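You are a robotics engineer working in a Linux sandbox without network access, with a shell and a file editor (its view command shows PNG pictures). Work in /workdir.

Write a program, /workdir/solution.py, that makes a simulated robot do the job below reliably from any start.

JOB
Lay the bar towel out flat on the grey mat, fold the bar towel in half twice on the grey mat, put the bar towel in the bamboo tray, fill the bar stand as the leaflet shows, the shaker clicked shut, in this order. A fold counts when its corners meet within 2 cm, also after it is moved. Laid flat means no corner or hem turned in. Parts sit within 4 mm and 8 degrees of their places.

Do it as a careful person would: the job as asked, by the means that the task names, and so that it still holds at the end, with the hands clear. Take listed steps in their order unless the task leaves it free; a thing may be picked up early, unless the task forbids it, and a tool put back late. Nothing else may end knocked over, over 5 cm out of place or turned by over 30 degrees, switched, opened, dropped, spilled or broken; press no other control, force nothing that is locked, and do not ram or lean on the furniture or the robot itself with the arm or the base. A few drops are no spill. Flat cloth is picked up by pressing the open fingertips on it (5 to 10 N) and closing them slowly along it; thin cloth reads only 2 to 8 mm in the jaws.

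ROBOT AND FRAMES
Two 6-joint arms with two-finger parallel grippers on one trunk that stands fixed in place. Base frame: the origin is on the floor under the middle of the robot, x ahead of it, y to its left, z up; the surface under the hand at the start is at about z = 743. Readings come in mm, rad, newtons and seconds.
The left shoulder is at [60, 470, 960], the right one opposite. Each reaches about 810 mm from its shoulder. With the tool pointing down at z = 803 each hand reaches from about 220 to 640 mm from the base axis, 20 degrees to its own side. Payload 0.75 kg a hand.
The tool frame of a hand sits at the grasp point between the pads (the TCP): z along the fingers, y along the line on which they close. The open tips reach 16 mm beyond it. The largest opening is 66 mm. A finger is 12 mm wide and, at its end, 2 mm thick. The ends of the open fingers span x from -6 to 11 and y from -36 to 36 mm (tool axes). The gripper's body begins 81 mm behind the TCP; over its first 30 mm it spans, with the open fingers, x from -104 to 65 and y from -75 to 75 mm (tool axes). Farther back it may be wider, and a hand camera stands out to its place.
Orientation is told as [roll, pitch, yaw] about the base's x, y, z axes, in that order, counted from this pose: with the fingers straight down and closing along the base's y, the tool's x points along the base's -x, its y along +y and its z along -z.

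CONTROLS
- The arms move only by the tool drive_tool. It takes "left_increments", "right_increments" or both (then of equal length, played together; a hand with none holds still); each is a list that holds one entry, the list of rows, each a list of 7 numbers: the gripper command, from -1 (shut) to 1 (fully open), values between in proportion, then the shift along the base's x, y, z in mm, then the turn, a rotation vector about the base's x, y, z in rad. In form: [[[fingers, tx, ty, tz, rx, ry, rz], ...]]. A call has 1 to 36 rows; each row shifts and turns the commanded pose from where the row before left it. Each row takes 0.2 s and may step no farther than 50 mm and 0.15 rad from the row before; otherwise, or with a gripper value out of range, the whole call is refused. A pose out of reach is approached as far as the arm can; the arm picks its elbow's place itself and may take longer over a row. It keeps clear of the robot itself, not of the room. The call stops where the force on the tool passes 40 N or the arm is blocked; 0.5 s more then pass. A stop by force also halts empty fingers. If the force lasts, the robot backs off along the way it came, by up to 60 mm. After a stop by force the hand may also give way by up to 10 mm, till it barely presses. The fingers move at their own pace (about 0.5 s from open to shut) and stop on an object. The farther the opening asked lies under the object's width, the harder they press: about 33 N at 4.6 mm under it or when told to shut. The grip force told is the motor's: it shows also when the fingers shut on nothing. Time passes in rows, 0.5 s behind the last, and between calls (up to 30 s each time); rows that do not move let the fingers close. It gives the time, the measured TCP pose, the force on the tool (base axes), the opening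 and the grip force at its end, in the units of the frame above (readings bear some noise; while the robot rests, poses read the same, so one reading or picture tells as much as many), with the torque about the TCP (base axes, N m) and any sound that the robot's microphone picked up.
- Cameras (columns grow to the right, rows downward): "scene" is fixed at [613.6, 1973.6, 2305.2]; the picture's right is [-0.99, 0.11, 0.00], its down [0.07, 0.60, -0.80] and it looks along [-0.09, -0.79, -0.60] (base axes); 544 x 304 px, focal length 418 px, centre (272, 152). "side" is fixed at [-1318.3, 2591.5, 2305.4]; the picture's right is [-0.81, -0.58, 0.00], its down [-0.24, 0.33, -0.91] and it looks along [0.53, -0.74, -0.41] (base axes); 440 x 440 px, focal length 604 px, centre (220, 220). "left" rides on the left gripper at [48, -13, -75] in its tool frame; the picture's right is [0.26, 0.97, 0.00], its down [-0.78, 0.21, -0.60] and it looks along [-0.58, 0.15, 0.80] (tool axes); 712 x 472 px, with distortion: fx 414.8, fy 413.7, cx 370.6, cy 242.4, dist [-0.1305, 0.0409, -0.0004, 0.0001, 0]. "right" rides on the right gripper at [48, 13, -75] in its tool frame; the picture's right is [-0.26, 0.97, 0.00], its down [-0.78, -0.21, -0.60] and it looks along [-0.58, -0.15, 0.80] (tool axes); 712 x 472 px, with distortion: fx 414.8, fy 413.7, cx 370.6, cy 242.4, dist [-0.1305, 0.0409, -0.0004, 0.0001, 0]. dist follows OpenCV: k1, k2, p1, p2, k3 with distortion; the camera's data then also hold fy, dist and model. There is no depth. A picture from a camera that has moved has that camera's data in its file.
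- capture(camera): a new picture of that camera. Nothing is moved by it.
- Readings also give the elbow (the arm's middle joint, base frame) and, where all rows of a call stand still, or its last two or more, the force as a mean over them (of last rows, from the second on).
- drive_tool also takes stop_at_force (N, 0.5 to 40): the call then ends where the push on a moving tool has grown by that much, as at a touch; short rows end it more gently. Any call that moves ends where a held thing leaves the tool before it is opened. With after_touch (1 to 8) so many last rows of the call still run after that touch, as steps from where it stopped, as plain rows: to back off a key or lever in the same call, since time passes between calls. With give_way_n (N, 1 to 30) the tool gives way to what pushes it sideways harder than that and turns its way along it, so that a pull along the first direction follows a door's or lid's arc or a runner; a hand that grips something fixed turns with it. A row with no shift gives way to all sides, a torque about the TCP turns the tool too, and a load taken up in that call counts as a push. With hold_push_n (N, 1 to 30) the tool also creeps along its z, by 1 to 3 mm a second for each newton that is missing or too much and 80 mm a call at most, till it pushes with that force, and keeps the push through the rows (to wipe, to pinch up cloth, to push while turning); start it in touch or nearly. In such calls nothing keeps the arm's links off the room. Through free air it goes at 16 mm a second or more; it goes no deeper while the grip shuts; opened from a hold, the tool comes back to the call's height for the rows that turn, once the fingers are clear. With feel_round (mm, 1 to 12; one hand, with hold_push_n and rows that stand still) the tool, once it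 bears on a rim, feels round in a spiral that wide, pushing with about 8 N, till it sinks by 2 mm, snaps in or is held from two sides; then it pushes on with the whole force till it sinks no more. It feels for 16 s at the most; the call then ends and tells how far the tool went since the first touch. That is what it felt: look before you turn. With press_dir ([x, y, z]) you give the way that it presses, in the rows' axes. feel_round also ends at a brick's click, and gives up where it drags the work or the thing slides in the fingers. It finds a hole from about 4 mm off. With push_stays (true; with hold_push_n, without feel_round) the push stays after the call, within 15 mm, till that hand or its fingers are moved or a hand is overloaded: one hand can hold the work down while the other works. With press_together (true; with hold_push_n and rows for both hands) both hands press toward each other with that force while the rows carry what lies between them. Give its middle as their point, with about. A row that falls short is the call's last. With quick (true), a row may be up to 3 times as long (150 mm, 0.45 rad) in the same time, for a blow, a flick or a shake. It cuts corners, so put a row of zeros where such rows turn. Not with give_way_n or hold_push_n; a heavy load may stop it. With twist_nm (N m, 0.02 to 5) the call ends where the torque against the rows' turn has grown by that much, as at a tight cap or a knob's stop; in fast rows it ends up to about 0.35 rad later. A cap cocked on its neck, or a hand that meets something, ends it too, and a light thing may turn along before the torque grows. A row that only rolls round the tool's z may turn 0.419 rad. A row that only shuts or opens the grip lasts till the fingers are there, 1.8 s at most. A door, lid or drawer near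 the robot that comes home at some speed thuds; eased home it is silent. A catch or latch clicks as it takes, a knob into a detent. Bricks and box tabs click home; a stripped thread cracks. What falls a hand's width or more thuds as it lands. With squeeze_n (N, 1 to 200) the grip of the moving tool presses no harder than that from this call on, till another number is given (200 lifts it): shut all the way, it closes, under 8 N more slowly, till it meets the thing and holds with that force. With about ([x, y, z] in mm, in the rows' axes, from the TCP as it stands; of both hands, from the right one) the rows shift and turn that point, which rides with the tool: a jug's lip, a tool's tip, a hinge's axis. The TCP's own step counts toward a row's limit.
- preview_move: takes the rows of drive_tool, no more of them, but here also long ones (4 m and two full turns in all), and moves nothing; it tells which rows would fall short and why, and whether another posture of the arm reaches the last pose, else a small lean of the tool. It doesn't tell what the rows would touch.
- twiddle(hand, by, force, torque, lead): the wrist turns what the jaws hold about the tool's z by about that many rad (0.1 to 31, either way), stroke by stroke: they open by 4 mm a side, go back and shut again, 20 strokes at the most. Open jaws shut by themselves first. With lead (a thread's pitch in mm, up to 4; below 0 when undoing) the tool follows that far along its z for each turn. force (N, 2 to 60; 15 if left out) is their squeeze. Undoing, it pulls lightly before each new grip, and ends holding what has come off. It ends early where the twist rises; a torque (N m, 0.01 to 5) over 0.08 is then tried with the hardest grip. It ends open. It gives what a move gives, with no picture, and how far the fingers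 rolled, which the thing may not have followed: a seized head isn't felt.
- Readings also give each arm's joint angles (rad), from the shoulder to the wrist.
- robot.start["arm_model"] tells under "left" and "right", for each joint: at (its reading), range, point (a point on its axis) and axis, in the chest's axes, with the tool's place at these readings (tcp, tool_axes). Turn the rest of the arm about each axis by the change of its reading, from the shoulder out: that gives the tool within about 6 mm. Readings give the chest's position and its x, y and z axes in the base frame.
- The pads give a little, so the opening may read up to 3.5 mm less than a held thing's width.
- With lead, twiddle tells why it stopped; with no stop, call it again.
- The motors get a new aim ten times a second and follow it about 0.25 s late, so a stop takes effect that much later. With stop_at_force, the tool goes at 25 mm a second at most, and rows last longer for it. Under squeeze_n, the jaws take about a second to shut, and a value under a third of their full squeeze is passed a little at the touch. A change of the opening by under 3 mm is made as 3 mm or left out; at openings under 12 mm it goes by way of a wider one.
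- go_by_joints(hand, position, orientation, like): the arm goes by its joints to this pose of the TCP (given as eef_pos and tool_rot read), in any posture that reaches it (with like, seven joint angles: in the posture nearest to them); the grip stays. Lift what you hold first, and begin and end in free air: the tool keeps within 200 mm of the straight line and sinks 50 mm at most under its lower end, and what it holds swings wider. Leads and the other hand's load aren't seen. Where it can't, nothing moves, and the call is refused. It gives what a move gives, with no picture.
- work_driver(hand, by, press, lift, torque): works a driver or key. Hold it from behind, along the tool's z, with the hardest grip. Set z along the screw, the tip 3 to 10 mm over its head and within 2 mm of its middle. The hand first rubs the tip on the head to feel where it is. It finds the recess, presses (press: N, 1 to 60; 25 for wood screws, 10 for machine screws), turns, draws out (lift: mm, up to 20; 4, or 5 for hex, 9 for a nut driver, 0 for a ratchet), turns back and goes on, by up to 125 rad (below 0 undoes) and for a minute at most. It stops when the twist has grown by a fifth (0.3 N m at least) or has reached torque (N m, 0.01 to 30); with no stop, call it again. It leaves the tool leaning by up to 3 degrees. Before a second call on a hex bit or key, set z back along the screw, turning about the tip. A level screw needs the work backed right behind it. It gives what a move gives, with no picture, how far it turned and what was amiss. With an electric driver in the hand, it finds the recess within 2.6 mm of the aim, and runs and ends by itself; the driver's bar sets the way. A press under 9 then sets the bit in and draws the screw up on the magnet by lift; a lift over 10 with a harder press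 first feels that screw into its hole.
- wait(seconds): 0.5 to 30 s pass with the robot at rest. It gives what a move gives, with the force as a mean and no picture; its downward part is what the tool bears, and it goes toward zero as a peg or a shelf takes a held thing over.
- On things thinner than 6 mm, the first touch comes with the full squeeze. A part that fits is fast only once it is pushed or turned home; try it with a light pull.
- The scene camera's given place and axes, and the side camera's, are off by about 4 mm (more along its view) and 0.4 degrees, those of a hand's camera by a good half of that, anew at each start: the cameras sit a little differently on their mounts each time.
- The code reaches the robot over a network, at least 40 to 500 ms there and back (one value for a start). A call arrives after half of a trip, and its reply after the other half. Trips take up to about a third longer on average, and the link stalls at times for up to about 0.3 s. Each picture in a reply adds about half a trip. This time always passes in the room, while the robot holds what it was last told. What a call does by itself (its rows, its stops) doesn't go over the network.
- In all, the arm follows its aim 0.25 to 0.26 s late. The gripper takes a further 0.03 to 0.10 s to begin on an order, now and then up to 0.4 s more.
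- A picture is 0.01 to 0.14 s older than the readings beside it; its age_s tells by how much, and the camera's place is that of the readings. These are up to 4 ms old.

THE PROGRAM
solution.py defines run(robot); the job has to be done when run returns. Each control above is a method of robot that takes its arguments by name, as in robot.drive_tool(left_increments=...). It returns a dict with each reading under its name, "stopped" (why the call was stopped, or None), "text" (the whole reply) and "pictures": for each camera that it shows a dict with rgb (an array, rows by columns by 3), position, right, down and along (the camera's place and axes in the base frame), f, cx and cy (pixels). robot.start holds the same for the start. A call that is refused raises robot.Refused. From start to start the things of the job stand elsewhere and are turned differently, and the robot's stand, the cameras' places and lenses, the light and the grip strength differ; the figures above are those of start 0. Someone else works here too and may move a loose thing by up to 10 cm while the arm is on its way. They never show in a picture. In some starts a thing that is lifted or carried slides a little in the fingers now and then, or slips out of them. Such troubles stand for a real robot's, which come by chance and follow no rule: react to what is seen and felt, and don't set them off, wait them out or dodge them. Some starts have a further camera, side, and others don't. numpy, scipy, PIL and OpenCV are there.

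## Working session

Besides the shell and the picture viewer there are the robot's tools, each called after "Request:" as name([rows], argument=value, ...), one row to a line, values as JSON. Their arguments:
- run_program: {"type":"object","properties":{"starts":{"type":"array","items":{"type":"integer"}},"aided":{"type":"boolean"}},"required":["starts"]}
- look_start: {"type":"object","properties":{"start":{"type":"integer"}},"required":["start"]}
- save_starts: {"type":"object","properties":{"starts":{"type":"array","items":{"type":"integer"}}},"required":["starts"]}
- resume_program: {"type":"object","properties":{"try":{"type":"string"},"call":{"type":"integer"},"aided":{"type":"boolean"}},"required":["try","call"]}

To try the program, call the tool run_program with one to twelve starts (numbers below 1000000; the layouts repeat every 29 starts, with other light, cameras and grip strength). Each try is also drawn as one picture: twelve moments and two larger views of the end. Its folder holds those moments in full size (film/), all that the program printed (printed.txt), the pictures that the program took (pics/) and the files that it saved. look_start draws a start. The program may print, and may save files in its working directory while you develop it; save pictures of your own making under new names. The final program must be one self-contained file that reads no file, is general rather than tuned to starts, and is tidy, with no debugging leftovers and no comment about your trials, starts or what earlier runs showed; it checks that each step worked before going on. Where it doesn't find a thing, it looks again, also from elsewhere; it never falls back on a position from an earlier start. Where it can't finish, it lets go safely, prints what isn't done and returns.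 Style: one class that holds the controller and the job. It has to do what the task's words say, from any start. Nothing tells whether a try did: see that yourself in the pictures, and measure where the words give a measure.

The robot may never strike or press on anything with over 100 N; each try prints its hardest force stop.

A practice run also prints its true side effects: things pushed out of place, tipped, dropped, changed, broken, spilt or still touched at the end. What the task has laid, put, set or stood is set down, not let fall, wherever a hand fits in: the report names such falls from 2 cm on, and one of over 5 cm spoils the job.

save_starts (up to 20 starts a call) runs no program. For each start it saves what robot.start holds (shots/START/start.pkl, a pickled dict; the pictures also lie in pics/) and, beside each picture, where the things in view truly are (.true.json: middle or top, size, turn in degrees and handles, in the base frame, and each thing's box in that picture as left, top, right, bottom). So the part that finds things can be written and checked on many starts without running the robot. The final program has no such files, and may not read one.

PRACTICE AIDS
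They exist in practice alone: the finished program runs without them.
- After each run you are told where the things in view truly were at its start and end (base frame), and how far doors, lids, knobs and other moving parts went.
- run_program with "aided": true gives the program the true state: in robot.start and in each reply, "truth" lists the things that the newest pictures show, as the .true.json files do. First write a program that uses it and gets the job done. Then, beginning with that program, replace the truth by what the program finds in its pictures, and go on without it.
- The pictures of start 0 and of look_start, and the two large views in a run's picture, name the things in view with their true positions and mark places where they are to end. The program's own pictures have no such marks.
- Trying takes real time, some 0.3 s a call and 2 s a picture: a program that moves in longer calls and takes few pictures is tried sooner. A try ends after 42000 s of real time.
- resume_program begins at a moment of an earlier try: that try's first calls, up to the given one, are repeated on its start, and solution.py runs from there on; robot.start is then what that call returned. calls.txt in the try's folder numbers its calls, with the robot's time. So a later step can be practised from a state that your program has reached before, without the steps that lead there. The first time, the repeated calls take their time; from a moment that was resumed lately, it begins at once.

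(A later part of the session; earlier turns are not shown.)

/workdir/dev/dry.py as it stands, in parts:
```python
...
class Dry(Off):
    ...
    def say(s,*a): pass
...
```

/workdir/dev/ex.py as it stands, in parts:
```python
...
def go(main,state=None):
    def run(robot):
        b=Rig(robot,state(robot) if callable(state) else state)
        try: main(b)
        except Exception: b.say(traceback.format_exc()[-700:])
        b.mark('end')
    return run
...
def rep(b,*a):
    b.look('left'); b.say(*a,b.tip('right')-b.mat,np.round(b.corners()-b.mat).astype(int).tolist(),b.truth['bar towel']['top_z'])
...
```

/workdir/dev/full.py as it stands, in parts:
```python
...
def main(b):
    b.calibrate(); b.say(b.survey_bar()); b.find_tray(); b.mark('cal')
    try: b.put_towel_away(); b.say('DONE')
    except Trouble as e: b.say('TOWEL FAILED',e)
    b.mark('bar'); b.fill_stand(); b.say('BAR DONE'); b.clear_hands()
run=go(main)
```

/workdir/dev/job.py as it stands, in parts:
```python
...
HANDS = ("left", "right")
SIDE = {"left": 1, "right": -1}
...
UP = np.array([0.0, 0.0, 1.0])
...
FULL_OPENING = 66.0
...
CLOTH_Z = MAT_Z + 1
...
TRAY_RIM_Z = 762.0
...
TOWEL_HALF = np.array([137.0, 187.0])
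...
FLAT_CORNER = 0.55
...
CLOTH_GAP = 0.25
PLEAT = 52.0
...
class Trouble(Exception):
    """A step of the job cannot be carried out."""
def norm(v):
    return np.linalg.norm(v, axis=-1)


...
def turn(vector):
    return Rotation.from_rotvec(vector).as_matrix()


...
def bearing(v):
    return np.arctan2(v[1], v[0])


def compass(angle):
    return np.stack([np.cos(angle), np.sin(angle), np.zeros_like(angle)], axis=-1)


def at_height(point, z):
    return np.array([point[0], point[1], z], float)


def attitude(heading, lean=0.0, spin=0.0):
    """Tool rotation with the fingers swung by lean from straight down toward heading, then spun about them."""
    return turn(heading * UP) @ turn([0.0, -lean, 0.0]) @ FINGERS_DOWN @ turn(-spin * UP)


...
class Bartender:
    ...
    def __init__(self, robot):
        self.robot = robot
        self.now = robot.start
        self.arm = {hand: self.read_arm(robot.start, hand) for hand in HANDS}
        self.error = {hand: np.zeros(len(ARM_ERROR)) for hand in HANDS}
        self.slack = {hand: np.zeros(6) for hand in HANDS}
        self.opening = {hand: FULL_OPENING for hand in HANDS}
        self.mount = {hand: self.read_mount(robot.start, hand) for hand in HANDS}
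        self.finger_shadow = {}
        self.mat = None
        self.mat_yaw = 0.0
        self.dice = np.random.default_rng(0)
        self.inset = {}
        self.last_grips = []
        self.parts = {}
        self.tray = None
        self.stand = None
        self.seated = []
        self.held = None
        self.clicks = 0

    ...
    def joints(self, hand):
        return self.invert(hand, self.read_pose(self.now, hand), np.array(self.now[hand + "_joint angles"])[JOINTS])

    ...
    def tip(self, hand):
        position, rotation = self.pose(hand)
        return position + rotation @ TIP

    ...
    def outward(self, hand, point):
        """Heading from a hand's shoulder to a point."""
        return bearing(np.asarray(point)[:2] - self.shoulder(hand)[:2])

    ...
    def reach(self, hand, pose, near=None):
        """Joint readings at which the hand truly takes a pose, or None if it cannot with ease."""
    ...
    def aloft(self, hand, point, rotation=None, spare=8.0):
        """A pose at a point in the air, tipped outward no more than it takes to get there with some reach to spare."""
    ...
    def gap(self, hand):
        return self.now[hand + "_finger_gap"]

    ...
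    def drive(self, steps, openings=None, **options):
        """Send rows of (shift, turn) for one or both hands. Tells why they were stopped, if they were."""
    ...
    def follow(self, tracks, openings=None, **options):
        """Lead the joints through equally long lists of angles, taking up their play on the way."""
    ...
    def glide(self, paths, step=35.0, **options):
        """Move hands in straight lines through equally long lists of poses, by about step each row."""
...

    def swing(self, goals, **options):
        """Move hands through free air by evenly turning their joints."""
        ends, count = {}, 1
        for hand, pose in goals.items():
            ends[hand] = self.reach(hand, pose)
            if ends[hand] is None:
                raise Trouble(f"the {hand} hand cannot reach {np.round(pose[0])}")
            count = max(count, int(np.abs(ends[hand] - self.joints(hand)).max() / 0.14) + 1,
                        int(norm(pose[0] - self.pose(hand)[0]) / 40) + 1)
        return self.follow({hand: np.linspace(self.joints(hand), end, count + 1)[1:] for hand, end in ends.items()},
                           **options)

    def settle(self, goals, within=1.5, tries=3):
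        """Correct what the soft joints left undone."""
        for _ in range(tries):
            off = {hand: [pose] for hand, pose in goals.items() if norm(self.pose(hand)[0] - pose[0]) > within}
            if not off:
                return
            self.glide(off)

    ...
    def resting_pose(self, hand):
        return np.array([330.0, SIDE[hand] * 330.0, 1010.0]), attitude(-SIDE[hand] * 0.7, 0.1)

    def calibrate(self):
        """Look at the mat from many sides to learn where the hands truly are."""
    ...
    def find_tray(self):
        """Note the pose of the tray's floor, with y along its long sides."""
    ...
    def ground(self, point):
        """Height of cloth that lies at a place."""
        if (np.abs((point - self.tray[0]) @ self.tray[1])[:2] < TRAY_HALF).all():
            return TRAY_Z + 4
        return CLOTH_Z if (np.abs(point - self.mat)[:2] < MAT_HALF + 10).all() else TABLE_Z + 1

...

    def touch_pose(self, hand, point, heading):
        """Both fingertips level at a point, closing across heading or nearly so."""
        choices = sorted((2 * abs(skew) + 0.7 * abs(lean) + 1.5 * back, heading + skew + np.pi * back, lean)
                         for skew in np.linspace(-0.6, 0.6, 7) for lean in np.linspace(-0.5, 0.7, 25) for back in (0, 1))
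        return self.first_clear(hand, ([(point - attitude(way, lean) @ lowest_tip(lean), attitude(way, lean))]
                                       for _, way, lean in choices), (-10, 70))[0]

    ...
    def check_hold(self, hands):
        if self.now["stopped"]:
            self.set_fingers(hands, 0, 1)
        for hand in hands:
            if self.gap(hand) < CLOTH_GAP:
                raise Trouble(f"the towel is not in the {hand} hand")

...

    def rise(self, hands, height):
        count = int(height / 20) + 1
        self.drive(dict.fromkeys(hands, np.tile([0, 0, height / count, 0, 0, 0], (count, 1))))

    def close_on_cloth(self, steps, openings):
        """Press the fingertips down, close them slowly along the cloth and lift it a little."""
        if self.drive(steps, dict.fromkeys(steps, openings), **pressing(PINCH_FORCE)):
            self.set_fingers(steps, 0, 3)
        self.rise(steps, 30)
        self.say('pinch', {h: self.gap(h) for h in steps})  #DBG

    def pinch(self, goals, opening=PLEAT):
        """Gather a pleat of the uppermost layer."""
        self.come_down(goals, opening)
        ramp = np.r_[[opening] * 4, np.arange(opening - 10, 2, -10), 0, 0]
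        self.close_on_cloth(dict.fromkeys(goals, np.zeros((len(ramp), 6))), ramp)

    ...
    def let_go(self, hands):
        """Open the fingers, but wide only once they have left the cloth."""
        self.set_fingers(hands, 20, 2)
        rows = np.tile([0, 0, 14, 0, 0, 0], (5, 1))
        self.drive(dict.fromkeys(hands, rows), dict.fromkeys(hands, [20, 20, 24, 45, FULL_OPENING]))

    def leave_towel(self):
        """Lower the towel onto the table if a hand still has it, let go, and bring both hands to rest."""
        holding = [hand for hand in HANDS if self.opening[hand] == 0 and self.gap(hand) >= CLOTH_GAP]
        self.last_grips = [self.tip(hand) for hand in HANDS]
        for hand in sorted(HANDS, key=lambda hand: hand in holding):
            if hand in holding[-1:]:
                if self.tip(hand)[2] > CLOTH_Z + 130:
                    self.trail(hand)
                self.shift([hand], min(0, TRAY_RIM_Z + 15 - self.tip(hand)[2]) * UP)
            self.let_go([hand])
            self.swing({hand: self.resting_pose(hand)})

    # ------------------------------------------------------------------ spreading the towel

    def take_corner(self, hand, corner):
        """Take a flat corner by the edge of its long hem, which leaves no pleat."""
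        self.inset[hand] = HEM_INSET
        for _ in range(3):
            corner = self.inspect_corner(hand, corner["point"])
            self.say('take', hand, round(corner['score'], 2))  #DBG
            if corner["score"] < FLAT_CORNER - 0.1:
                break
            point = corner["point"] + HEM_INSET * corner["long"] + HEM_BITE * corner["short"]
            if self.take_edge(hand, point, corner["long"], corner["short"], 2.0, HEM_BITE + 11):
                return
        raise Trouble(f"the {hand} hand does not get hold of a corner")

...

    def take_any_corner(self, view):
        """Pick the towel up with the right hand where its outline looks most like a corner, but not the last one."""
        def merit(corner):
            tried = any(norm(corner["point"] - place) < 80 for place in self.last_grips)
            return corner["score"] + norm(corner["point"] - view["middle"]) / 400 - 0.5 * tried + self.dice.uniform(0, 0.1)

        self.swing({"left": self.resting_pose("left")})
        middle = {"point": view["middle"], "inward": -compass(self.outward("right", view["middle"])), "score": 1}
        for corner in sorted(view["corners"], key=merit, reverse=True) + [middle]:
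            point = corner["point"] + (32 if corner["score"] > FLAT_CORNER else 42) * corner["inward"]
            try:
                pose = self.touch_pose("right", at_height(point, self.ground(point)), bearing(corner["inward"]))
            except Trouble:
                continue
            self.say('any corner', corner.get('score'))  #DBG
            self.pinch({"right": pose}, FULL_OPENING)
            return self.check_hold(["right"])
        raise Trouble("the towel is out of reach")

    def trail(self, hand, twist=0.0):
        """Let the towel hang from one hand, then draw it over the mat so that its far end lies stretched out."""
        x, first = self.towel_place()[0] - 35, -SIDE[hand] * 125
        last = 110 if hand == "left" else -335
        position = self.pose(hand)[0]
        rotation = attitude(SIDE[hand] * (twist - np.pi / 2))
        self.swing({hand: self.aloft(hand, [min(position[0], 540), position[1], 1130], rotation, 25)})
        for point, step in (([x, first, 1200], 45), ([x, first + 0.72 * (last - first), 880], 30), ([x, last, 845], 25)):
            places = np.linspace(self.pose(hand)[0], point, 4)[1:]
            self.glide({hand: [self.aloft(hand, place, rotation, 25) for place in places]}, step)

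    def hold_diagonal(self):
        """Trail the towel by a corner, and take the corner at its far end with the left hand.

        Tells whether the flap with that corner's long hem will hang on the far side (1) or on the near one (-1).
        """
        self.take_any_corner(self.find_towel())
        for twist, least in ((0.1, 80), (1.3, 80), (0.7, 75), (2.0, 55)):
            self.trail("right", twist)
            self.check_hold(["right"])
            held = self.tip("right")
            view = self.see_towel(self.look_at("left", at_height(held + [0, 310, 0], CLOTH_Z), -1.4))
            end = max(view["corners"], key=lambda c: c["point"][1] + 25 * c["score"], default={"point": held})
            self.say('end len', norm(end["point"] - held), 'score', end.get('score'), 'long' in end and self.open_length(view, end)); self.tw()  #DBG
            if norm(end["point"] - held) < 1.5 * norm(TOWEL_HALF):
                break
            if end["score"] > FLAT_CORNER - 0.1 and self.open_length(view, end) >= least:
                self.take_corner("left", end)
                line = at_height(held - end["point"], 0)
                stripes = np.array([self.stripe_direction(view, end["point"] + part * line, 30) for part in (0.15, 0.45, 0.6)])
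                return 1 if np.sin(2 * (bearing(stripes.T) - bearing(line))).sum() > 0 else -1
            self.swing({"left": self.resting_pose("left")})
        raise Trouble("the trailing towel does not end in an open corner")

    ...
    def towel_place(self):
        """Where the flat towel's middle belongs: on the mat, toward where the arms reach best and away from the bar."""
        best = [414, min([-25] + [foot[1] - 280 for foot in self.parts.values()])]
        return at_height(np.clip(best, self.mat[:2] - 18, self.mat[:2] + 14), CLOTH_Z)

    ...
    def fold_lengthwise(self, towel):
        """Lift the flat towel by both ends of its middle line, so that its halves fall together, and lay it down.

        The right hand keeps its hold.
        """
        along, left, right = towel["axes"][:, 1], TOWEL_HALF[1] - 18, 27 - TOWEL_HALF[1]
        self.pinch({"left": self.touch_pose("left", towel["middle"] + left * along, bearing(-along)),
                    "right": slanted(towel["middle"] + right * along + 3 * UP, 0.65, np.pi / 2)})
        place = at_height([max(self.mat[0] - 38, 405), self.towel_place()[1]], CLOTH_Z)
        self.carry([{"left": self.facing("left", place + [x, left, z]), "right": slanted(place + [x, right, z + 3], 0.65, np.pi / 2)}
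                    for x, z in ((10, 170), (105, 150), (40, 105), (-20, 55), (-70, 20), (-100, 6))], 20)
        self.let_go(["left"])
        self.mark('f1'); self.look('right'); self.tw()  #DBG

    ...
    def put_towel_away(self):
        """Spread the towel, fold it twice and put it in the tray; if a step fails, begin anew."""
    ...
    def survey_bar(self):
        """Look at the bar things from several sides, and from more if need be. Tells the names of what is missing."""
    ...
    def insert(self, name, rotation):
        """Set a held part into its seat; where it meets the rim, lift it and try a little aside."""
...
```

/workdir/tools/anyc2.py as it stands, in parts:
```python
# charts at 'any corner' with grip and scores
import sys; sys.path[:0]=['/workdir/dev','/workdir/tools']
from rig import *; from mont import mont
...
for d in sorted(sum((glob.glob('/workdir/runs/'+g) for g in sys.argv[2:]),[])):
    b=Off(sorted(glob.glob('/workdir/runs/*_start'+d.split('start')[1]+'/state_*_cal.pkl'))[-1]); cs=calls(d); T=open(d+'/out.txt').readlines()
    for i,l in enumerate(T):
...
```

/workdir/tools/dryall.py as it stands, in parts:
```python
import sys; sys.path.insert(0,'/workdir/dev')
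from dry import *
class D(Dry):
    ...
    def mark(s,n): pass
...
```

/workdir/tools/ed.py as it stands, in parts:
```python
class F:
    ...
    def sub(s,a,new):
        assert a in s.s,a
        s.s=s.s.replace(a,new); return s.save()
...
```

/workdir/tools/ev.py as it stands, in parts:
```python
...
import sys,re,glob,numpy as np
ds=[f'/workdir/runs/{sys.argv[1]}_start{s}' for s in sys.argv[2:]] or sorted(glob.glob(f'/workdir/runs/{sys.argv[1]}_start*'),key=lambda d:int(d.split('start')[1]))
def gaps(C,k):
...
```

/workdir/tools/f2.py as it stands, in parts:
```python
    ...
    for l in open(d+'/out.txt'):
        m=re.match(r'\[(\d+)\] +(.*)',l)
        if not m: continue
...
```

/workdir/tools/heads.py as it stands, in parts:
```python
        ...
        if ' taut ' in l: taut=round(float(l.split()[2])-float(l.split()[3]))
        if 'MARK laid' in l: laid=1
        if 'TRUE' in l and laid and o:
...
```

```bash
cd /workdir && cat > /tmp/e.py <<'E'
import sys; sys.path.insert(0,'/workdir/tools')
from ed import F
F('10_arm.py').sub('''        self.last_grips = []
''','''        self.last_grip = None
        self.folded = False
''').rep('    def swing(','    def settle(','''    def swing(self, goals):
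        """Move hands through free air by evenly turning their joints, and again if a straight wrist held them up."""
        ends = {hand: self.reach(hand, pose) for hand, pose in goals.items()}
        for hand, end in ends.items():
            if end is None:
                raise Trouble(f"the {hand} hand cannot reach {np.round(goals[hand][0])}")
        for least in (0, 2, 2):
            rows = max(max(np.abs(end - self.joints(hand)).max() / 0.14, norm(goals[hand][0] - self.pose(hand)[0]) / 40)
                       for hand, end in ends.items())
            tracks = {hand: np.linspace(self.joints(hand), end, int(rows) + 2)[1:] for hand, end in ends.items()}
            if self.follow(tracks) or "out of reach" not in self.now["text"]:
                return

'''.replace('for least in (0, 2, 2)','for _ in range(3)'))
f=F('40_towel.py')
f.rep('    def rise(','    def close_on_cloth(','''    def rise(self, hands, height):
        """Raise hands, and more if their command lay so deep under what they pressed on that they stayed there."""
        before, count = {hand: self.tip(hand)[2] for hand in hands}, int(height / 20) + 1
        for _ in range(3):
            self.drive(dict.fromkeys(hands, np.tile([0, 0, height / count, 0, 0, 0], (count, 1))))
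            hands = [hand for hand in hands if self.tip(hand)[2] < before[hand] + 4]
            if not hands:
                return

''')
f.rep('    def leave_towel(','    # ------------------------------------------------------------------ spreading','''    def leave_towel(self):
        """Lower the towel onto the table if a hand still has it, let go, and bring both hands to rest."""
        holding = [hand for hand in HANDS if self.opening[hand] == 0 and self.gap(hand) >= CLOTH_GAP]
        for hand in sorted(HANDS, key=lambda hand: hand in holding):
            if hand in holding[-1:]:
                with suppress(Trouble):
                    if self.tip(hand)[2] > CLOTH_Z + 130:
                        self.trail(hand)
                    position, rotation = self.pose(hand)
                    self.glide({hand: [self.aloft(hand, at_height(position, min(position[2], TRAY_RIM_Z + 30)), rotation)]})
                self.last_grip = at_height(self.tip(hand), CLOTH_Z)
            if self.opening[hand] < FULL_OPENING or self.tip(hand)[2] < CLOTH_Z + 50:
                self.let_go([hand])
            self.swing({hand: self.resting_pose(hand)})

''')
f.rep('    def take_any_corner(','    def hold_diagonal(','''    def take_any_corner(self, view):
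        """Pick the towel up with the right hand by what looks most like a corner; after a vain try, by its far end.

        Where several corners may lie on each other, both fingers come down on the uppermost one.
        """
        fresh = self.folded or self.last_grip is None
        origin, scale = (view["middle"], 400) if fresh else (self.last_grip, 30)

        def merit(corner):
            return corner["score"] + norm(corner["point"] - origin) / scale + self.dice.uniform(0, 0.1)

        self.swing({"left": self.resting_pose("left")})
        middle = {"point": view["middle"], "inward": -compass(self.outward("right", view["middle"])), "score": 1}
        for corner in sorted(view["corners"], key=merit, reverse=True) + [middle]:
            run, aside, _ = ((view["outline"] - corner["point"]) @ turn(bearing(corner["point"] - origin) * UP)).T
            if self.folded or not fresh and np.ptp(aside[run > -15]) > 55:
                depth, opening = 50, 48
            else:
                depth, opening = 42 if fresh and corner["score"] < FLAT_CORNER else 30, FULL_OPENING
            point = corner["point"] + depth * corner["inward"]
            try:
                pose = self.touch_pose("right", at_height(point, self.ground(point)), bearing(corner["inward"]), opening)
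            except Trouble:
                continue
            self.say('any corner', corner.get('score'), depth, corner["point"] - self.mat)  #DBG
            self.pinch({"right": pose}, opening)
            self.check_hold(["right"])
            self.folded = False
            return
        raise Trouble("the towel is out of reach")

    def trail(self, hand, twist=0.0, farther=0.0):
        """Let the towel hang from one hand, then draw it over the mat so that its far end lies stretched out."""
        x, first = self.towel_place()[0] - 35, -SIDE[hand] * 125
        last = 110 if hand == "left" else -335
        position = self.pose(hand)[0]
        rotation = attitude(SIDE[hand] * (twist - np.pi / 2))
        self.swing({hand: self.aloft(hand, [min(position[0], 540), position[1], 1130], rotation, 25)})
        for point, step in (([x, first, 1200], 45), ([x, first + 0.72 * (last - first), 880], 30),
                            ([x, last - farther, 845 + farther], 25)):
            places = np.linspace(self.pose(hand)[0], point, 4)[1:]
            self.glide({hand: [self.aloft(hand, place, rotation, 25) for place in places]}, step)

''')
f.sub('''        for twist, least in ((0.1, 80), (1.3, 80), (0.7, 75), (2.0, 55)):
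            self.trail("right", twist)
''','''        for twist, farther, least in ((0.1, 0, 80), (1.3, 30, 80), (0.7, 30, 75), (2.0, 30, 55)):
            self.trail("right", twist, farther)
''')
f.sub('def touch_pose(self, hand, point, heading):','def touch_pose(self, hand, point, heading, opening=PLEAT):')
f.sub('for _, way, lean in choices), (-10, 70))[0]','for _, way, lean in choices), (-10, 70), opening)[0]')
f.sub('''        along, left, right = towel["axes"][:, 1], TOWEL_HALF[1] - 18, 27 - TOWEL_HALF[1]
''','''        along, left, right = towel["axes"][:, 1], TOWEL_HALF[1] - 18, 27 - TOWEL_HALF[1]
        self.folded = True
''')
E
python3 /tmp/e.py && python3 tools/build.py && cat > dev/twice.py <<'E'
import sys; sys.path.insert(0,'/workdir/dev')
from ex import *
import job
job.TOWEL_TRIES=1; job.SPREAD_TRIES=6
def main(b):
    b.calibrate(); b.say(b.survey_bar()); b.find_tray(); b.mark('cal')
    for i in range(2):
        try: b.put_towel_away(); b.say('DONE'); b.mark('done')
        except Trouble as e: b.say('TOWEL FAILED',e)
run=go(main)
E
cp dev/twice.py solution.py; cat tools/dryall.py | head -20; cat dev/dry.py | head -60
```

```text
import sys; sys.path.insert(0,'/workdir/dev')
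from dry import *
class D(Dry):
    def look(s,h): return {}
    def see_towel(s,v): return {'towel':np.zeros(CHART_SIZE)}
    def mark(s,n): pass
    def find_edge(s,hand,corner,along,inward,inset):
        s.look_at(hand,corner+inset/2*along,-SIDE[hand]*1.25,280); return corner+inset*along
    def measure_towel(s,v): pass
    def survey_strip(s,begin,length):
        s.S=dict(middle=begin+[0,length/2,0],axes=np.eye(3),size=np.array([135,length])); r=super().survey_strip(begin,length); s.S={}; return r
    def check_fold(s,t,size,w=0): return {'points':s.tray[0][None]}|getattr(s,'S',{})
    def find_tray(s): pass
for m in MATS:
  for tr in ([-47,-380,0.1],[-82,-431,-0.1]):
    b=D(mat=m); b.tray=(at_height(b.mat[:2]+tr[:2],TRAY_Z),turn(tr[2]*UP)); P=b.towel_place()
    T=lambda mid,size: dict(middle=at_height(mid,CLOTH_Z),axes=np.eye(3),size=np.array(size,float))
    steps=[]
    for way in (1,-1):
      for ins in (16,52):
from rig import *
class Dry(Off):
    def __init__(s,f='/workdir/runs/018_start0',mat=None):
        super().__init__(f); s.inset={}; s.stand=None; s.parts={}; s.now=dict(s.now,stopped=None); s.dice=np.random.default_rng(0)
        if mat: s.mat=at_height(mat,743)
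        s.q={h:s.reach(h,s.resting_pose(h)) for h in HANDS}; s.rows=0
    def joints(s,h): return s.q[h]
    def gap(s,h): return max(3,s.opening[h])
    def force(s,h): return np.zeros(3)
    def say(s,*a): pass
    def follow(s,tracks,**o):
        for h,t in tracks.items():
            d=np.abs(np.diff(np.r_[[s.q[h]],t],axis=0)).max()
            if d>0.45: print('jump',h,round(d,2),s.pose(h)[0])
            s.q[h]=t[-1]
        s.rows+=len(t)
    def drive(s,steps,openings=None,**o):
        for h,t in steps.items():
            p,R=s.pose(h); q=s.reach(h,(p+t[:,:3].sum(0),R),s.q[h])
            if q is None: print('edge',h,p+t[:,:3].sum(0))
            else: s.q[h]=q
            if openings and h in openings: s.opening[h]=np.broadcast_to(openings[h],len(t))[-1]
MATS=([456,-30],[456,20],[406,-80],[406,20])
```

Request:
run_program(starts=[74,75,76,77,89,92,93,94,95,98], aided=true)

```text
start 74: the program ran to its end; ended at 611 s after 320 calls; force stops 0; side effects: none; picture: runs/089_start74/film.png
truly, at the start (base frame, mm): bar towel middle [637.0, -445.0, 764.0], its own corners [[690.0, -508.0, 741.0], [737.0, -447.0, 741.0], [686.0, -374.0, 741.0], [603.0, -541.0, 741.0]], 20% lying open; grey mat top [456.0, -30.0, 743.0], turned -90.0 degrees; towel tray top [396.0, -410.0, 746.0], turned -88.0 degrees; bamboo bar stand middle [570.0, 348.0, 755.0], turned -85.0 degrees; gold shaker tin middle [422.0, 498.0, 790.0], turned 27.0 degrees; gold jigger middle [288.0, 229.0, 777.0], turned 23.0 degrees; small bitters bottle middle [410.0, 276.0, 785.0], turned -48.0 degrees; wooden muddler middle [383.0, 361.0, 802.0], turned -112.0 degrees; gold strainer dome middle [305.0, 320.0, 764.0], turned -143.0 degrees; gold shaker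 cap middle [438.0, 417.0, 751.0], turned 154.0 degrees; bamboo tray middle [396.0, -410.0, 751.0], turned -88.0 degrees
truly, at the end (base frame, mm): bar towel middle [403.0, -418.0, 750.0], its own corners [[467.0, -332.0, 747.0], [469.0, -334.0, 748.0], [470.0, -319.0, 747.0], [471.0, -336.0, 750.0]], 26% lying open; grey mat top [456.0, -30.0, 743.0], turned -90.0 degrees; towel tray top [396.0, -411.0, 746.0], turned -87.0 degrees; bamboo bar stand middle [570.0, 348.0, 755.0], turned -85.0 degrees; gold shaker tin middle [422.0, 498.0, 790.0], turned 27.0 degrees; gold jigger middle [288.0, 229.0, 777.0], turned 23.0 degrees; small bitters bottle middle [410.0, 276.0, 785.0], turned -48.0 degrees; wooden muddler middle [383.0, 361.0, 802.0], turned -112.0 degrees; gold strainer dome middle [305.0, 320.0, 764.0], turned -143.0 degrees; bamboo tray middle [396.0, -411.0, 751.0], turned -87.0 degrees

start 75: the program ran to its end; ended at 719 s after 334 calls; force stops 0; side effects: none; picture: runs/089_start75/film.png
truly, at the start (base frame, mm): bar towel middle [609.0, -342.0, 760.0], its own corners [[611.0, -411.0, 742.0], [710.0, -365.0, 766.0], [672.0, -256.0, 741.0], [541.0, -413.0, 741.0]], 20% lying open; grey mat top [406.0, -30.0, 743.0], turned -90.0 degrees; towel tray top [338.0, -458.0, 746.0], turned -87.0 degrees; bamboo bar stand middle [532.0, 350.0, 755.0], turned -72.0 degrees; gold shaker tin middle [287.0, 490.0, 790.0], turned 93.0 degrees; gold jigger middle [262.0, 321.0, 777.0], turned -91.0 degrees; small bitters bottle middle [359.0, 367.0, 785.0], turned -136.0 degrees; wooden muddler middle [225.0, 385.0, 802.0], turned -88.0 degrees; gold strainer dome middle [379.0, 497.0, 764.0], turned -46.0 degrees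; gold shaker cap middle [394.0, 255.0, 751.0], turned 43.0 degrees; bamboo tray middle [338.0, -458.0, 751.0], turned -87.0 degrees
truly, at the end (base frame, mm): bar towel middle [364.0, -31.0, 748.0], its own corners [[409.0, -221.0, 744.0], [408.0, -214.0, 755.0], [424.0, 153.0, 744.0], [421.0, 154.0, 744.0]], 44% lying open; grey mat top [406.0, -30.0, 743.0], turned -90.0 degrees; towel tray top [337.0, -458.0, 746.0], turned -87.0 degrees; bamboo bar stand middle [532.0, 350.0, 755.0], turned -72.0 degrees; gold shaker tin middle [287.0, 490.0, 790.0], turned 93.0 degrees; gold jigger middle [262.0, 321.0, 777.0], turned -91.0 degrees; small bitters bottle middle [359.0, 367.0, 785.0], turned -136.0 degrees; wooden muddler middle [225.0, 385.0, 802.0], turned -88.0 degrees; gold strainer dome middle [379.0, 497.0, 764.0], turned -46.0 degrees; gold shaker cap middle [394.0, 255.0, 751.0], turned 43.0 degrees; bamboo tray middle [337.0, -458.0, 751.0], turned -87.0 degrees

start 76: the program ran to its end; ended at 724 s after 372 calls; force stops 0; side effects: none; picture: runs/089_start76/film.png
truly, at the start (base frame, mm): bar towel middle [682.0, -431.0, 765.0], its own corners [[706.0, -460.0, 741.0], [779.0, -420.0, 741.0], [739.0, -387.0, 744.0], [640.0, -530.0, 741.0]], 19% lying open; grey mat top [456.0, -30.0, 743.0], turned -90.0 degrees; towel tray top [381.0, -436.0, 746.0], turned -94.0 degrees; bamboo bar stand middle [605.0, 379.0, 755.0], turned -107.0 degrees; gold shaker tin middle [408.0, 406.0, 790.0], turned 114.0 degrees; gold jigger middle [378.0, 308.0, 777.0], turned -118.0 degrees; small bitters bottle middle [387.0, 232.0, 785.0], turned 80.0 degrees; wooden muddler middle [298.0, 314.0, 802.0], turned -79.0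 degrees; gold strainer dome middle [477.0, 312.0, 764.0], turned 25.0 degrees; gold shaker cap middle [290.0, 464.0, 751.0], turned 160.0 degrees; bamboo tray middle [381.0, -436.0, 751.0], turned -94.0 degrees
truly, at the end (base frame, mm): bar towel middle [385.0, -433.0, 750.0], its own corners [[449.0, -342.0, 747.0], [450.0, -345.0, 748.0], [451.0, -337.0, 751.0], [448.0, -356.0, 754.0]], 26% lying open; grey mat top [456.0, -30.0, 743.0], turned -90.0 degrees; towel tray top [382.0, -436.0, 746.0], turned -94.0 degrees; bamboo bar stand middle [605.0, 379.0, 755.0], turned -107.0 degrees; gold shaker tin middle [408.0, 406.0, 790.0], turned 114.0 degrees; gold jigger middle [378.0, 308.0, 777.0], turned -118.0 degrees; small bitters bottle middle [387.0, 232.0, 785.0], turned 80.0 degrees; wooden muddler middle [298.0, 314.0, 802.0], turned -79.0 degrees; gold strainer dome middle [477.0, 312.0, 764.0], turned 25.0 degrees; bamboo tray middle [382.0, -436.0, 751.0], turned -94.0 degrees

start 77: the program ran to its end; ended at 710 s after 344 calls; force stops 0; side effects: none; picture: runs/089_start77/film.png
truly, at the start (base frame, mm): bar towel middle [646.0, -349.0, 764.0], its own corners [[657.0, -407.0, 744.0], [748.0, -371.0, 746.0], [688.0, -294.0, 768.0], [567.0, -416.0, 741.0]], 17% lying open; grey mat top [456.0, -30.0, 743.0], turned -90.0 degrees; towel tray top [398.0, -415.0, 746.0], turned -88.0 degrees; bamboo bar stand middle [569.0, 314.0, 755.0], turned 117.0 degrees; gold shaker tin middle [406.0, 412.0, 790.0], turned 36.0 degrees; gold jigger middle [331.0, 254.0, 777.0], turned 169.0 degrees; small bitters bottle middle [531.0, 510.0, 785.0], turned -176.0 degrees; wooden muddler middle [314.0, 373.0, 802.0],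 turned -67.0 degrees; gold strainer dome middle [424.0, 258.0, 764.0], turned -106.0 degrees; gold shaker cap middle [333.0, 317.0, 751.0], turned -151.0 degrees; bamboo tray middle [398.0, -415.0, 751.0], turned -88.0 degrees
truly, at the end (base frame, mm): bar towel middle [367.0, -40.0, 748.0], its own corners [[433.0, 150.0, 744.0], [436.0, 139.0, 749.0], [411.0, -229.0, 744.0], [403.0, -209.0, 751.0]], 47% lying open; grey mat top [456.0, -30.0, 743.0], turned -90.0 degrees; towel tray top [398.0, -415.0, 746.0], turned -88.0 degrees; bamboo bar stand middle [569.0, 314.0, 755.0], turned 117.0 degrees; gold shaker tin middle [406.0, 412.0, 790.0], turned 36.0 degrees; gold jigger middle [331.0, 254.0, 777.0], turned 169.0 degrees; small bitters bottle middle [531.0, 510.0, 785.0], turned -176.0 degrees; wooden muddler middle [314.0, 373.0, 802.0], turned -67.0 degrees; gold strainer dome middle [424.0, 258.0, 764.0], turned -106.0 degrees; gold shaker cap middle [333.0, 317.0, 751.0], turned -151.0 degrees; bamboo tray middle [398.0, -415.0, 751.0], turned -88.0 degrees

start 89: the program ran to its end; ended at 752 s after 387 calls; force stops 0; side effects: none; picture: runs/089_start89/film.png
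truly, at the start (base frame, mm): bar towel middle [650.0, -303.0, 761.0], its own corners [[672.0, -366.0, 741.0], [760.0, -320.0, 753.0], [725.0, -247.0, 741.0], [558.0, -358.0, 741.0]], 18% lying open; grey mat top [456.0, 20.0, 743.0], turned -90.0 degrees; towel tray top [409.0, -406.0, 746.0], turned -90.0 degrees; bamboo bar stand middle [585.0, 359.0, 755.0], turned -103.0 degrees; gold shaker tin middle [473.0, 456.0, 790.0], turned 80.0 degrees; gold jigger middle [283.0, 460.0, 777.0], turned -109.0 degrees; small bitters bottle middle [424.0, 367.0, 785.0], turned -136.0 degrees; wooden muddler middle [399.0, 477.0, 802.0], turned -111.0 degrees; gold strainer dome middle [332.0, 303.0, 764.0], turned 111.0 degrees; gold shaker cap middle [343.0, 389.0, 751.0], turned 114.0 degrees
truly, at the end (base frame, mm): bar towel middle [386.0, -72.0, 747.0], its own corners [[447.0, 32.0, 744.0], [360.0, -45.0, 762.0], [441.0, 13.0, 744.0], [444.0, 11.0, 744.0]], 27% lying open; grey mat top [456.0, 20.0, 743.0], turned -90.0 degrees; towel tray top [409.0, -411.0, 746.0], turned -89.0 degrees; bamboo bar stand middle [585.0, 359.0, 755.0], turned -103.0 degrees; gold shaker tin middle [473.0, 456.0, 790.0], turned 80.0 degrees; gold jigger middle [283.0, 460.0, 777.0], turned -109.0 degrees; small bitters bottle middle [424.0, 367.0, 785.0], turned -136.0 degrees; wooden muddler middle [399.0, 477.0, 802.0], turned -111.0 degrees; gold strainer dome middle [332.0, 303.0, 764.0], turned 111.0 degrees; gold shaker cap middle [343.0, 389.0, 751.0], turned 114.0 degrees; bamboo tray middle [409.0, -411.0, 751.0], turned -89.0 degrees

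start 92: the program ran to its end; ended at 911 s after 456 calls; force stops 0; side effects: none; picture: runs/089_start92/film.png
truly, at the start (base frame, mm): bar towel middle [648.0, -414.0, 763.0], its own corners [[668.0, -487.0, 741.0], [753.0, -436.0, 752.0], [682.0, -336.0, 747.0], [584.0, -461.0, 741.0]], 17% lying open; grey mat top [456.0, -30.0, 743.0], turned -90.0 degrees; towel tray top [393.0, -449.0, 746.0], turned -91.0 degrees; bamboo bar stand middle [605.0, 335.0, 755.0], turned 99.0 degrees; gold shaker tin middle [467.0, 451.0, 790.0], turned -12.0 degrees; gold jigger middle [337.0, 256.0, 777.0], turned -60.0 degrees; small bitters bottle middle [395.0, 447.0, 785.0], turned 121.0 degrees; wooden muddler middle [410.0, 381.0, 802.0], turned -84.0 degrees; gold strainer dome middle [499.0, 337.0, 764.0], turned -81.0 degrees; gold shaker cap middle [308.0, 390.0, 751.0], turned 180.0 degrees; bamboo tray middle [393.0, -449.0, 751.0], turned -91.0 degrees
truly, at the end (base frame, mm): bar towel middle [398.0, -450.0, 750.0], its own corners [[462.0, -364.0, 749.0], [463.0, -364.0, 747.0], [465.0, -370.0, 763.0], [464.0, -360.0, 761.0]], 27% lying open; grey mat top [456.0, -30.0, 743.0], turned -90.0 degrees; towel tray top [393.0, -449.0, 746.0], turned -91.0 degrees; bamboo bar stand middle [605.0, 335.0, 755.0], turned 99.0 degrees; gold shaker tin middle [467.0, 451.0, 790.0], turned -12.0 degrees; gold jigger middle [337.0, 256.0, 777.0], turned -60.0 degrees; small bitters bottle middle [395.0, 447.0, 785.0], turned 121.0 degrees; wooden muddler middle [410.0, 381.0, 802.0], turned -84.0 degrees; gold strainer dome middle [499.0, 337.0, 764.0], turned -81.0 degrees; gold shaker cap middle [308.0, 390.0, 751.0], turned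 180.0 degrees; bamboo tray middle [393.0, -449.0, 751.0], turned -91.0 degrees

start 93: the program ran to its end; ended at 720 s after 383 calls; force stops 0; side effects: none; picture: runs/089_start93/film.png
truly, at the start (base frame, mm): bar towel middle [617.0, -292.0, 762.0], its own corners [[663.0, -353.0, 744.0], [723.0, -285.0, 747.0], [682.0, -233.0, 741.0], [563.0, -387.0, 741.0]], 20% lying open; grey mat top [406.0, 20.0, 743.0], turned -90.0 degrees; towel tray top [324.0, -401.0, 746.0], turned -88.0 degrees; bamboo bar stand middle [582.0, 407.0, 755.0], turned -80.0 degrees; gold shaker tin middle [344.0, 326.0, 790.0], turned 48.0 degrees; gold jigger middle [258.0, 311.0, 777.0], turned 94.0 degrees; small bitters bottle middle [446.0, 416.0, 785.0], turned 11.0 degrees; wooden muddler middle [310.0, 413.0, 802.0], turned -106.0 degrees; gold strainer dome middle [389.0, 539.0, 764.0], turned 156.0 degrees; gold shaker cap middle [480.0, 283.0, 751.0], turned 127.0 degrees; bamboo tray middle [324.0, -401.0, 751.0], turned -88.0 degrees
truly, at the end (base frame, mm): bar towel middle [314.0, -449.0, 750.0], its own corners [[377.0, -364.0, 757.0], [373.0, -363.0, 757.0], [382.0, -361.0, 749.0], [380.0, -362.0, 747.0]], 26% lying open; grey mat top [406.0, 20.0, 743.0], turned -90.0 degrees; towel tray top [319.0, -445.0, 746.0], turned -92.0 degrees; bamboo bar stand middle [582.0, 407.0, 755.0], turned -80.0 degrees; gold shaker tin middle [344.0, 326.0, 790.0], turned 48.0 degrees; gold jigger middle [258.0, 311.0, 777.0], turned 94.0 degrees; small bitters bottle middle [446.0, 416.0, 785.0], turned 11.0 degrees; wooden muddler middle [310.0, 413.0, 802.0], turned -106.0 degrees; gold strainer dome middle [389.0, 539.0, 764.0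], turned 156.0 degrees; gold shaker cap middle [480.0, 283.0, 751.0], turned 127.0 degrees; bamboo tray middle [319.0, -445.0, 751.0], turned -92.0 degrees

start 94: the program ran to its end; ended at 610 s after 315 calls; force stops 0; side effects: none; picture: runs/089_start94/film.png
truly, at the start (base frame, mm): bar towel middle [628.0, -363.0, 759.0], its own corners [[649.0, -423.0, 741.0], [735.0, -376.0, 762.0], [731.0, -336.0, 753.0], [536.0, -448.0, 741.0]], 22% lying open; grey mat top [406.0, -30.0, 743.0], turned -90.0 degrees; towel tray top [331.0, -431.0, 746.0], turned -87.0 degrees; bamboo bar stand middle [560.0, 375.0, 755.0], turned -62.0 degrees; gold shaker tin middle [309.0, 459.0, 790.0], turned 8.0 degrees; gold jigger middle [305.0, 235.0, 777.0], turned 109.0 degrees; small bitters bottle middle [520.0, 221.0, 785.0], turned 57.0 degrees; wooden muddler middle [285.0, 357.0, 802.0], turned -82.0 degrees; gold strainer dome middle [362.0, 344.0, 764.0], turned -34.0 degrees; gold shaker cap middle [275.0, 307.0, 751.0], turned -90.0 degrees; bamboo tray middle [331.0, -431.0, 751.0], turned -87.0 degrees
truly, at the end (base frame, mm): bar towel middle [332.0, -432.0, 750.0], its own corners [[389.0, -337.0, 752.0], [389.0, -337.0, 750.0], [385.0, -338.0, 749.0], [386.0, -335.0, 747.0]], 26% lying open; grey mat top [406.0, -30.0, 743.0], turned -90.0 degrees; towel tray top [331.0, -431.0, 746.0], turned -87.0 degrees; bamboo bar stand middle [560.0, 375.0, 755.0], turned -62.0 degrees; gold shaker tin middle [309.0, 459.0, 790.0], turned 8.0 degrees; gold jigger middle [305.0, 235.0, 777.0], turned 109.0 degrees; small bitters bottle middle [520.0, 221.0, 785.0], turned 57.0 degrees; wooden muddler middle [285.0, 357.0,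 802.0], turned -82.0 degrees; gold strainer dome middle [362.0, 344.0, 764.0], turned -34.0 degrees; gold shaker cap middle [275.0, 307.0, 751.0], turned -90.0 degrees; bamboo tray middle [331.0, -431.0, 751.0], turned -87.0 degrees

start 95: the program ran to its end; ended at 999 s after 508 calls; force stops 0; side effects: none; picture: runs/089_start95/film.png
truly, at the start (base frame, mm): bar towel middle [627.0, -422.0, 761.0], its own corners [[629.0, -484.0, 741.0], [732.0, -465.0, 750.0], [615.0, -340.0, 744.0], [592.0, -467.0, 741.0]], 18% lying open; grey mat top [456.0, -30.0, 743.0], turned -90.0 degrees; towel tray top [404.0, -452.0, 746.0], turned -91.0 degrees; bamboo bar stand middle [592.0, 238.0, 755.0], turned -8.0 degrees; gold shaker tin middle [385.0, 305.0, 790.0], turned -3.0 degrees; gold jigger middle [288.0, 280.0, 777.0], turned 5.0 degrees; small bitters bottle middle [445.0, 404.0, 785.0], turned -172.0 degrees; wooden muddler middle [355.0, 376.0, 802.0], turned -86.0 degrees; gold strainer dome middle [325.0, 478.0, 764.0], turned 13.0 degrees; bamboo tray middle [404.0, -452.0, 751.0], turned -91.0 degrees
truly, at the end (base frame, mm): bar towel middle [461.0, -193.0, 756.0], its own corners [[419.0, -425.0, 755.0], [402.0, -198.0, 744.0], [496.0, -15.0, 752.0], [396.0, -86.0, 744.0]], 42% lying open; grey mat top [456.0, -30.0, 743.0], turned -90.0 degrees; towel tray top [404.0, -452.0, 746.0], turned -91.0 degrees; bamboo bar stand middle [592.0, 238.0, 755.0], turned -8.0 degrees; gold shaker tin middle [385.0, 305.0, 790.0], turned -3.0 degrees; gold jigger middle [288.0, 280.0, 777.0], turned 5.0 degrees; small bitters bottle middle [445.0, 404.0, 785.0], turned -172.0 degrees; wooden muddler middle [355.0, 376.0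, 802.0], turned -86.0 degrees; gold strainer dome middle [325.0, 478.0, 764.0], turned 13.0 degrees; gold shaker cap middle [478.0, 338.0, 751.0], turned 125.0 degrees; bamboo tray middle [404.0, -452.0, 751.0], turned -91.0 degrees

start 98: the program ran to its end; ended at 618 s after 264 calls; force stops 0; side effects: none; picture: runs/089_start98/film.png
truly, at the start (base frame, mm): bar towel middle [650.0, -357.0, 762.0], its own corners [[675.0, -433.0, 741.0], [757.0, -393.0, 748.0], [674.0, -303.0, 741.0], [595.0, -428.0, 741.0]], 18% lying open; grey mat top [456.0, -30.0, 743.0], turned -90.0 degrees; towel tray top [388.0, -423.0, 746.0], turned -95.0 degrees; bamboo bar stand middle [594.0, 351.0, 755.0], turned -60.0 degrees; gold shaker tin middle [416.0, 327.0, 790.0], turned 157.0 degrees; gold jigger middle [312.0, 456.0, 777.0], turned 147.0 degrees; small bitters bottle middle [401.0, 407.0, 785.0], turned -33.0 degrees; wooden muddler middle [285.0, 332.0, 802.0], turned -114.0 degrees; gold strainer dome middle [419.0, 497.0, 764.0], turned 111.0 degrees; gold shaker cap middle [416.0, 228.0, 751.0], turned -117.0 degrees; bamboo tray middle [388.0, -423.0, 751.0], turned -95.0 degrees
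truly, at the end (base frame, mm): bar towel middle [386.0, -427.0, 749.0], its own corners [[454.0, -343.0, 749.0], [457.0, -339.0, 747.0], [457.0, -348.0, 756.0], [459.0, -342.0, 750.0]], 27% lying open; grey mat top [456.0, -30.0, 743.0], turned -90.0 degrees; towel tray top [388.0, -423.0, 746.0], turned -95.0 degrees; bamboo bar stand middle [594.0, 351.0, 755.0], turned -60.0 degrees; gold shaker tin middle [416.0, 327.0, 790.0], turned 157.0 degrees; gold jigger middle [312.0, 456.0, 777.0], turned 147.0 degrees; small bitters bottle middle [401.0, 407.0, 785.0], turned -33.0 degrees; wooden muddler middle [285.0, 332.0, 802.0], turned -114.0 degrees; gold strainer dome middle [419.0, 497.0, 764.0], turned 111.0 degrees; gold shaker cap middle [416.0, 228.0, 751.0], turned -117.0 degrees; bamboo tray middle [388.0, -423.0, 751.0], turned -95.0 degrees
```

```bash
cd /workdir; cat > tools/ov.py <<'E'
# ov.py RUN : one-line-ish overview per start
import sys,re,glob,numpy as np
for d in sorted(glob.glob(f'/workdir/runs/{sys.argv[1]}_start*')):
    o=[];T=None
    for l in open(d+'/out.txt'):
        m=re.match(r'\[(\d+)\] +(.*)',l.rstrip())
        if not m:
            if 'Error' in l: o.append(l.strip())
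            continue
        n,t=m[1],m[2]
        if t.startswith('TRUE'): T=np.array(eval(t[5:t.index(']]')+2])); op=t[t.index(']]')+2:].split()[0]
        D=lambda: int(np.linalg.norm(T[:,None,:2]-T[None,:,:2],axis=-1).max()) if T is not None else -1
        if t.startswith('any corner'): o.append(f'{n}:A{t.split()[3]}')
        elif t.startswith('end len'): o.append('t%d'%float(t.split()[2]))
        elif t.startswith('flap'): o.append('W'+t.split()[1])
        elif t.startswith('MARK laid'): o.append('L')
        elif t.startswith('MARK flat'): o.append(f'{n}:FLAT({op if T is not None else ""})')
        elif t.startswith('short'): o.append(f'{n}:d{D()}{t[6:].replace(" ","")}')
        elif t.startswith('Trouble'): o.append(f'{n}!'+' '.join(t.split(':')[1].replace('the ','').split()[-5:])+'!')
        elif t.startswith(('DONE','TOWEL FAILED','BAR DONE')): o.append(t[:12]+'\n   ')
    print(d.split('start')[1],' '.join(o).strip())
E
python3 tools/ov.py 089
```

```text
74 72:A30 t349 t394 W1 L 139:FLAT(1.0) 177:d11[6,0] 196:d6[3,-4] DONE
    206:A50 t363 t402 W1 L 262:FLAT(1.0) 301:d23[19,2] 320:d17[1,-2] DONE
75 72:A30 t409 t387 W1 L 129:FLAT(0.98) 166:d11[13,0] 185:d12[13,2] DONE
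    195:A50 t269 206!end in an open corner! 219:A50 t286 230!end in an open corner! 243:A30 t389 t401 W-1 287!is not in left hand! 305:FLAT(1.0) 327!reach [ 362. -109. 877.]! TOWEL FAILED
76 72:A30 t403 W1 L 122:FLAT(0.98) 160:d4[5,-3] 179:d4[6,-1] DONE
    189:A50 t363 t403 t410 W1 L L L 314:FLAT(1.0) 353:d12[12,-6] 372:d19[14,2] DONE
77 72:A30 78!is not in right hand! 90:A30 t399 W1 L 138:FLAT(1.0) 176:d13[10,1] 195:d10[8,-1] DONE
    203:A50 t346 214!end in an open corner! 227:A50 t371 t384 t393 t325 260!end in an open corner! 273:A30 t424 W1 L 323:FLAT(0.99) 337!is not in left hand! TOWEL FAILED
89 72:A30 t400 W1 L 123:FLAT(1.0) 160:d20[7,0] 179:d12[3,-4] DONE
    189:A50 t148 200!end in an open corner! 213:A30 t166 224!end in an open corner! 237:A30 t201 248!end in an open corner! 261:A30 t352 W-1 287!towel's upper flap is hidden! 300:A50 t403 W-1 L 348:FLAT(0.98) 385:d115[84,88] 385!of folded towel falls short! TOWEL FAILED
92 72:A42 t174 83!end in an open corner! 96:A50 t326 107!end in an open corner! 120:A50 127!is not in right hand! 139:A30 t346 150!end in an open corner! 163:A30 t371 W-1 189!towel's upper flap is hidden! 202:A30 t371 W-1 227!towel's upper flap is hidden! 235!towel does not lie flat! TOWEL FAILED
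    245:A30 t371 t360 t362 t318 277!end in an open corner! 290:A30 t416 W-1 L L L 400:FLAT(1.0) 437:d12[10,-6] 456:d10[10,0] DONE
93 72:A30 t393 W1 L 123:FLAT(0.99) 160:d6[12,-2] 179:d6[8,-2] DONE
    189:A50 t344 200!end in an open corner! 213:A50 t354 t362 t373 t379 W1 L L 325:FLAT(0.98) 364:d9[15,-9] 383:d9[6,-9] DONE
94 72:A30 t407 W1 L 121:FLAT(1.0) 158:d8[6,3] 177:d9[9,0] DONE
    187:A50 t173 198!end in an open corner! 211:A30 t419 W-1 L 259:FLAT(0.99) 296:d10[4,-4] 315:d4[4,-3] DONE
95 72:A42 t129 84!end in an open corner! 97:A30 t355 W1 123!towel's upper flap is hidden! 136:A50 t399 t388 W1 L L 224:FLAT(1.0) 261:d5[11,-10] 280:d7[3,-3] DONE
    290:A50 t168 301!end in an open corner! 314:A30 t310 326!end in an open corner! 339:A50 t365 t386 t380 t364 372!end in an open corner! 385:A30 t390 t399 t412 t386 419!hand cannot get at towel! 432:A30 t414 t405 t413 t401 466!end in an open corner! 479:A30 t378 t299 498!end in an open corner! 506!towel does not lie flat! TOWEL FAILED
98 72:A30 t392 t385 W1 L 129:FLAT(0.99) 143!is not in left hand! TOWEL FAILED
    158:A50 t395 W-1 L 206:FLAT(1.0) 245:d6[10,-5] 264:d9[9,1] DONE
```

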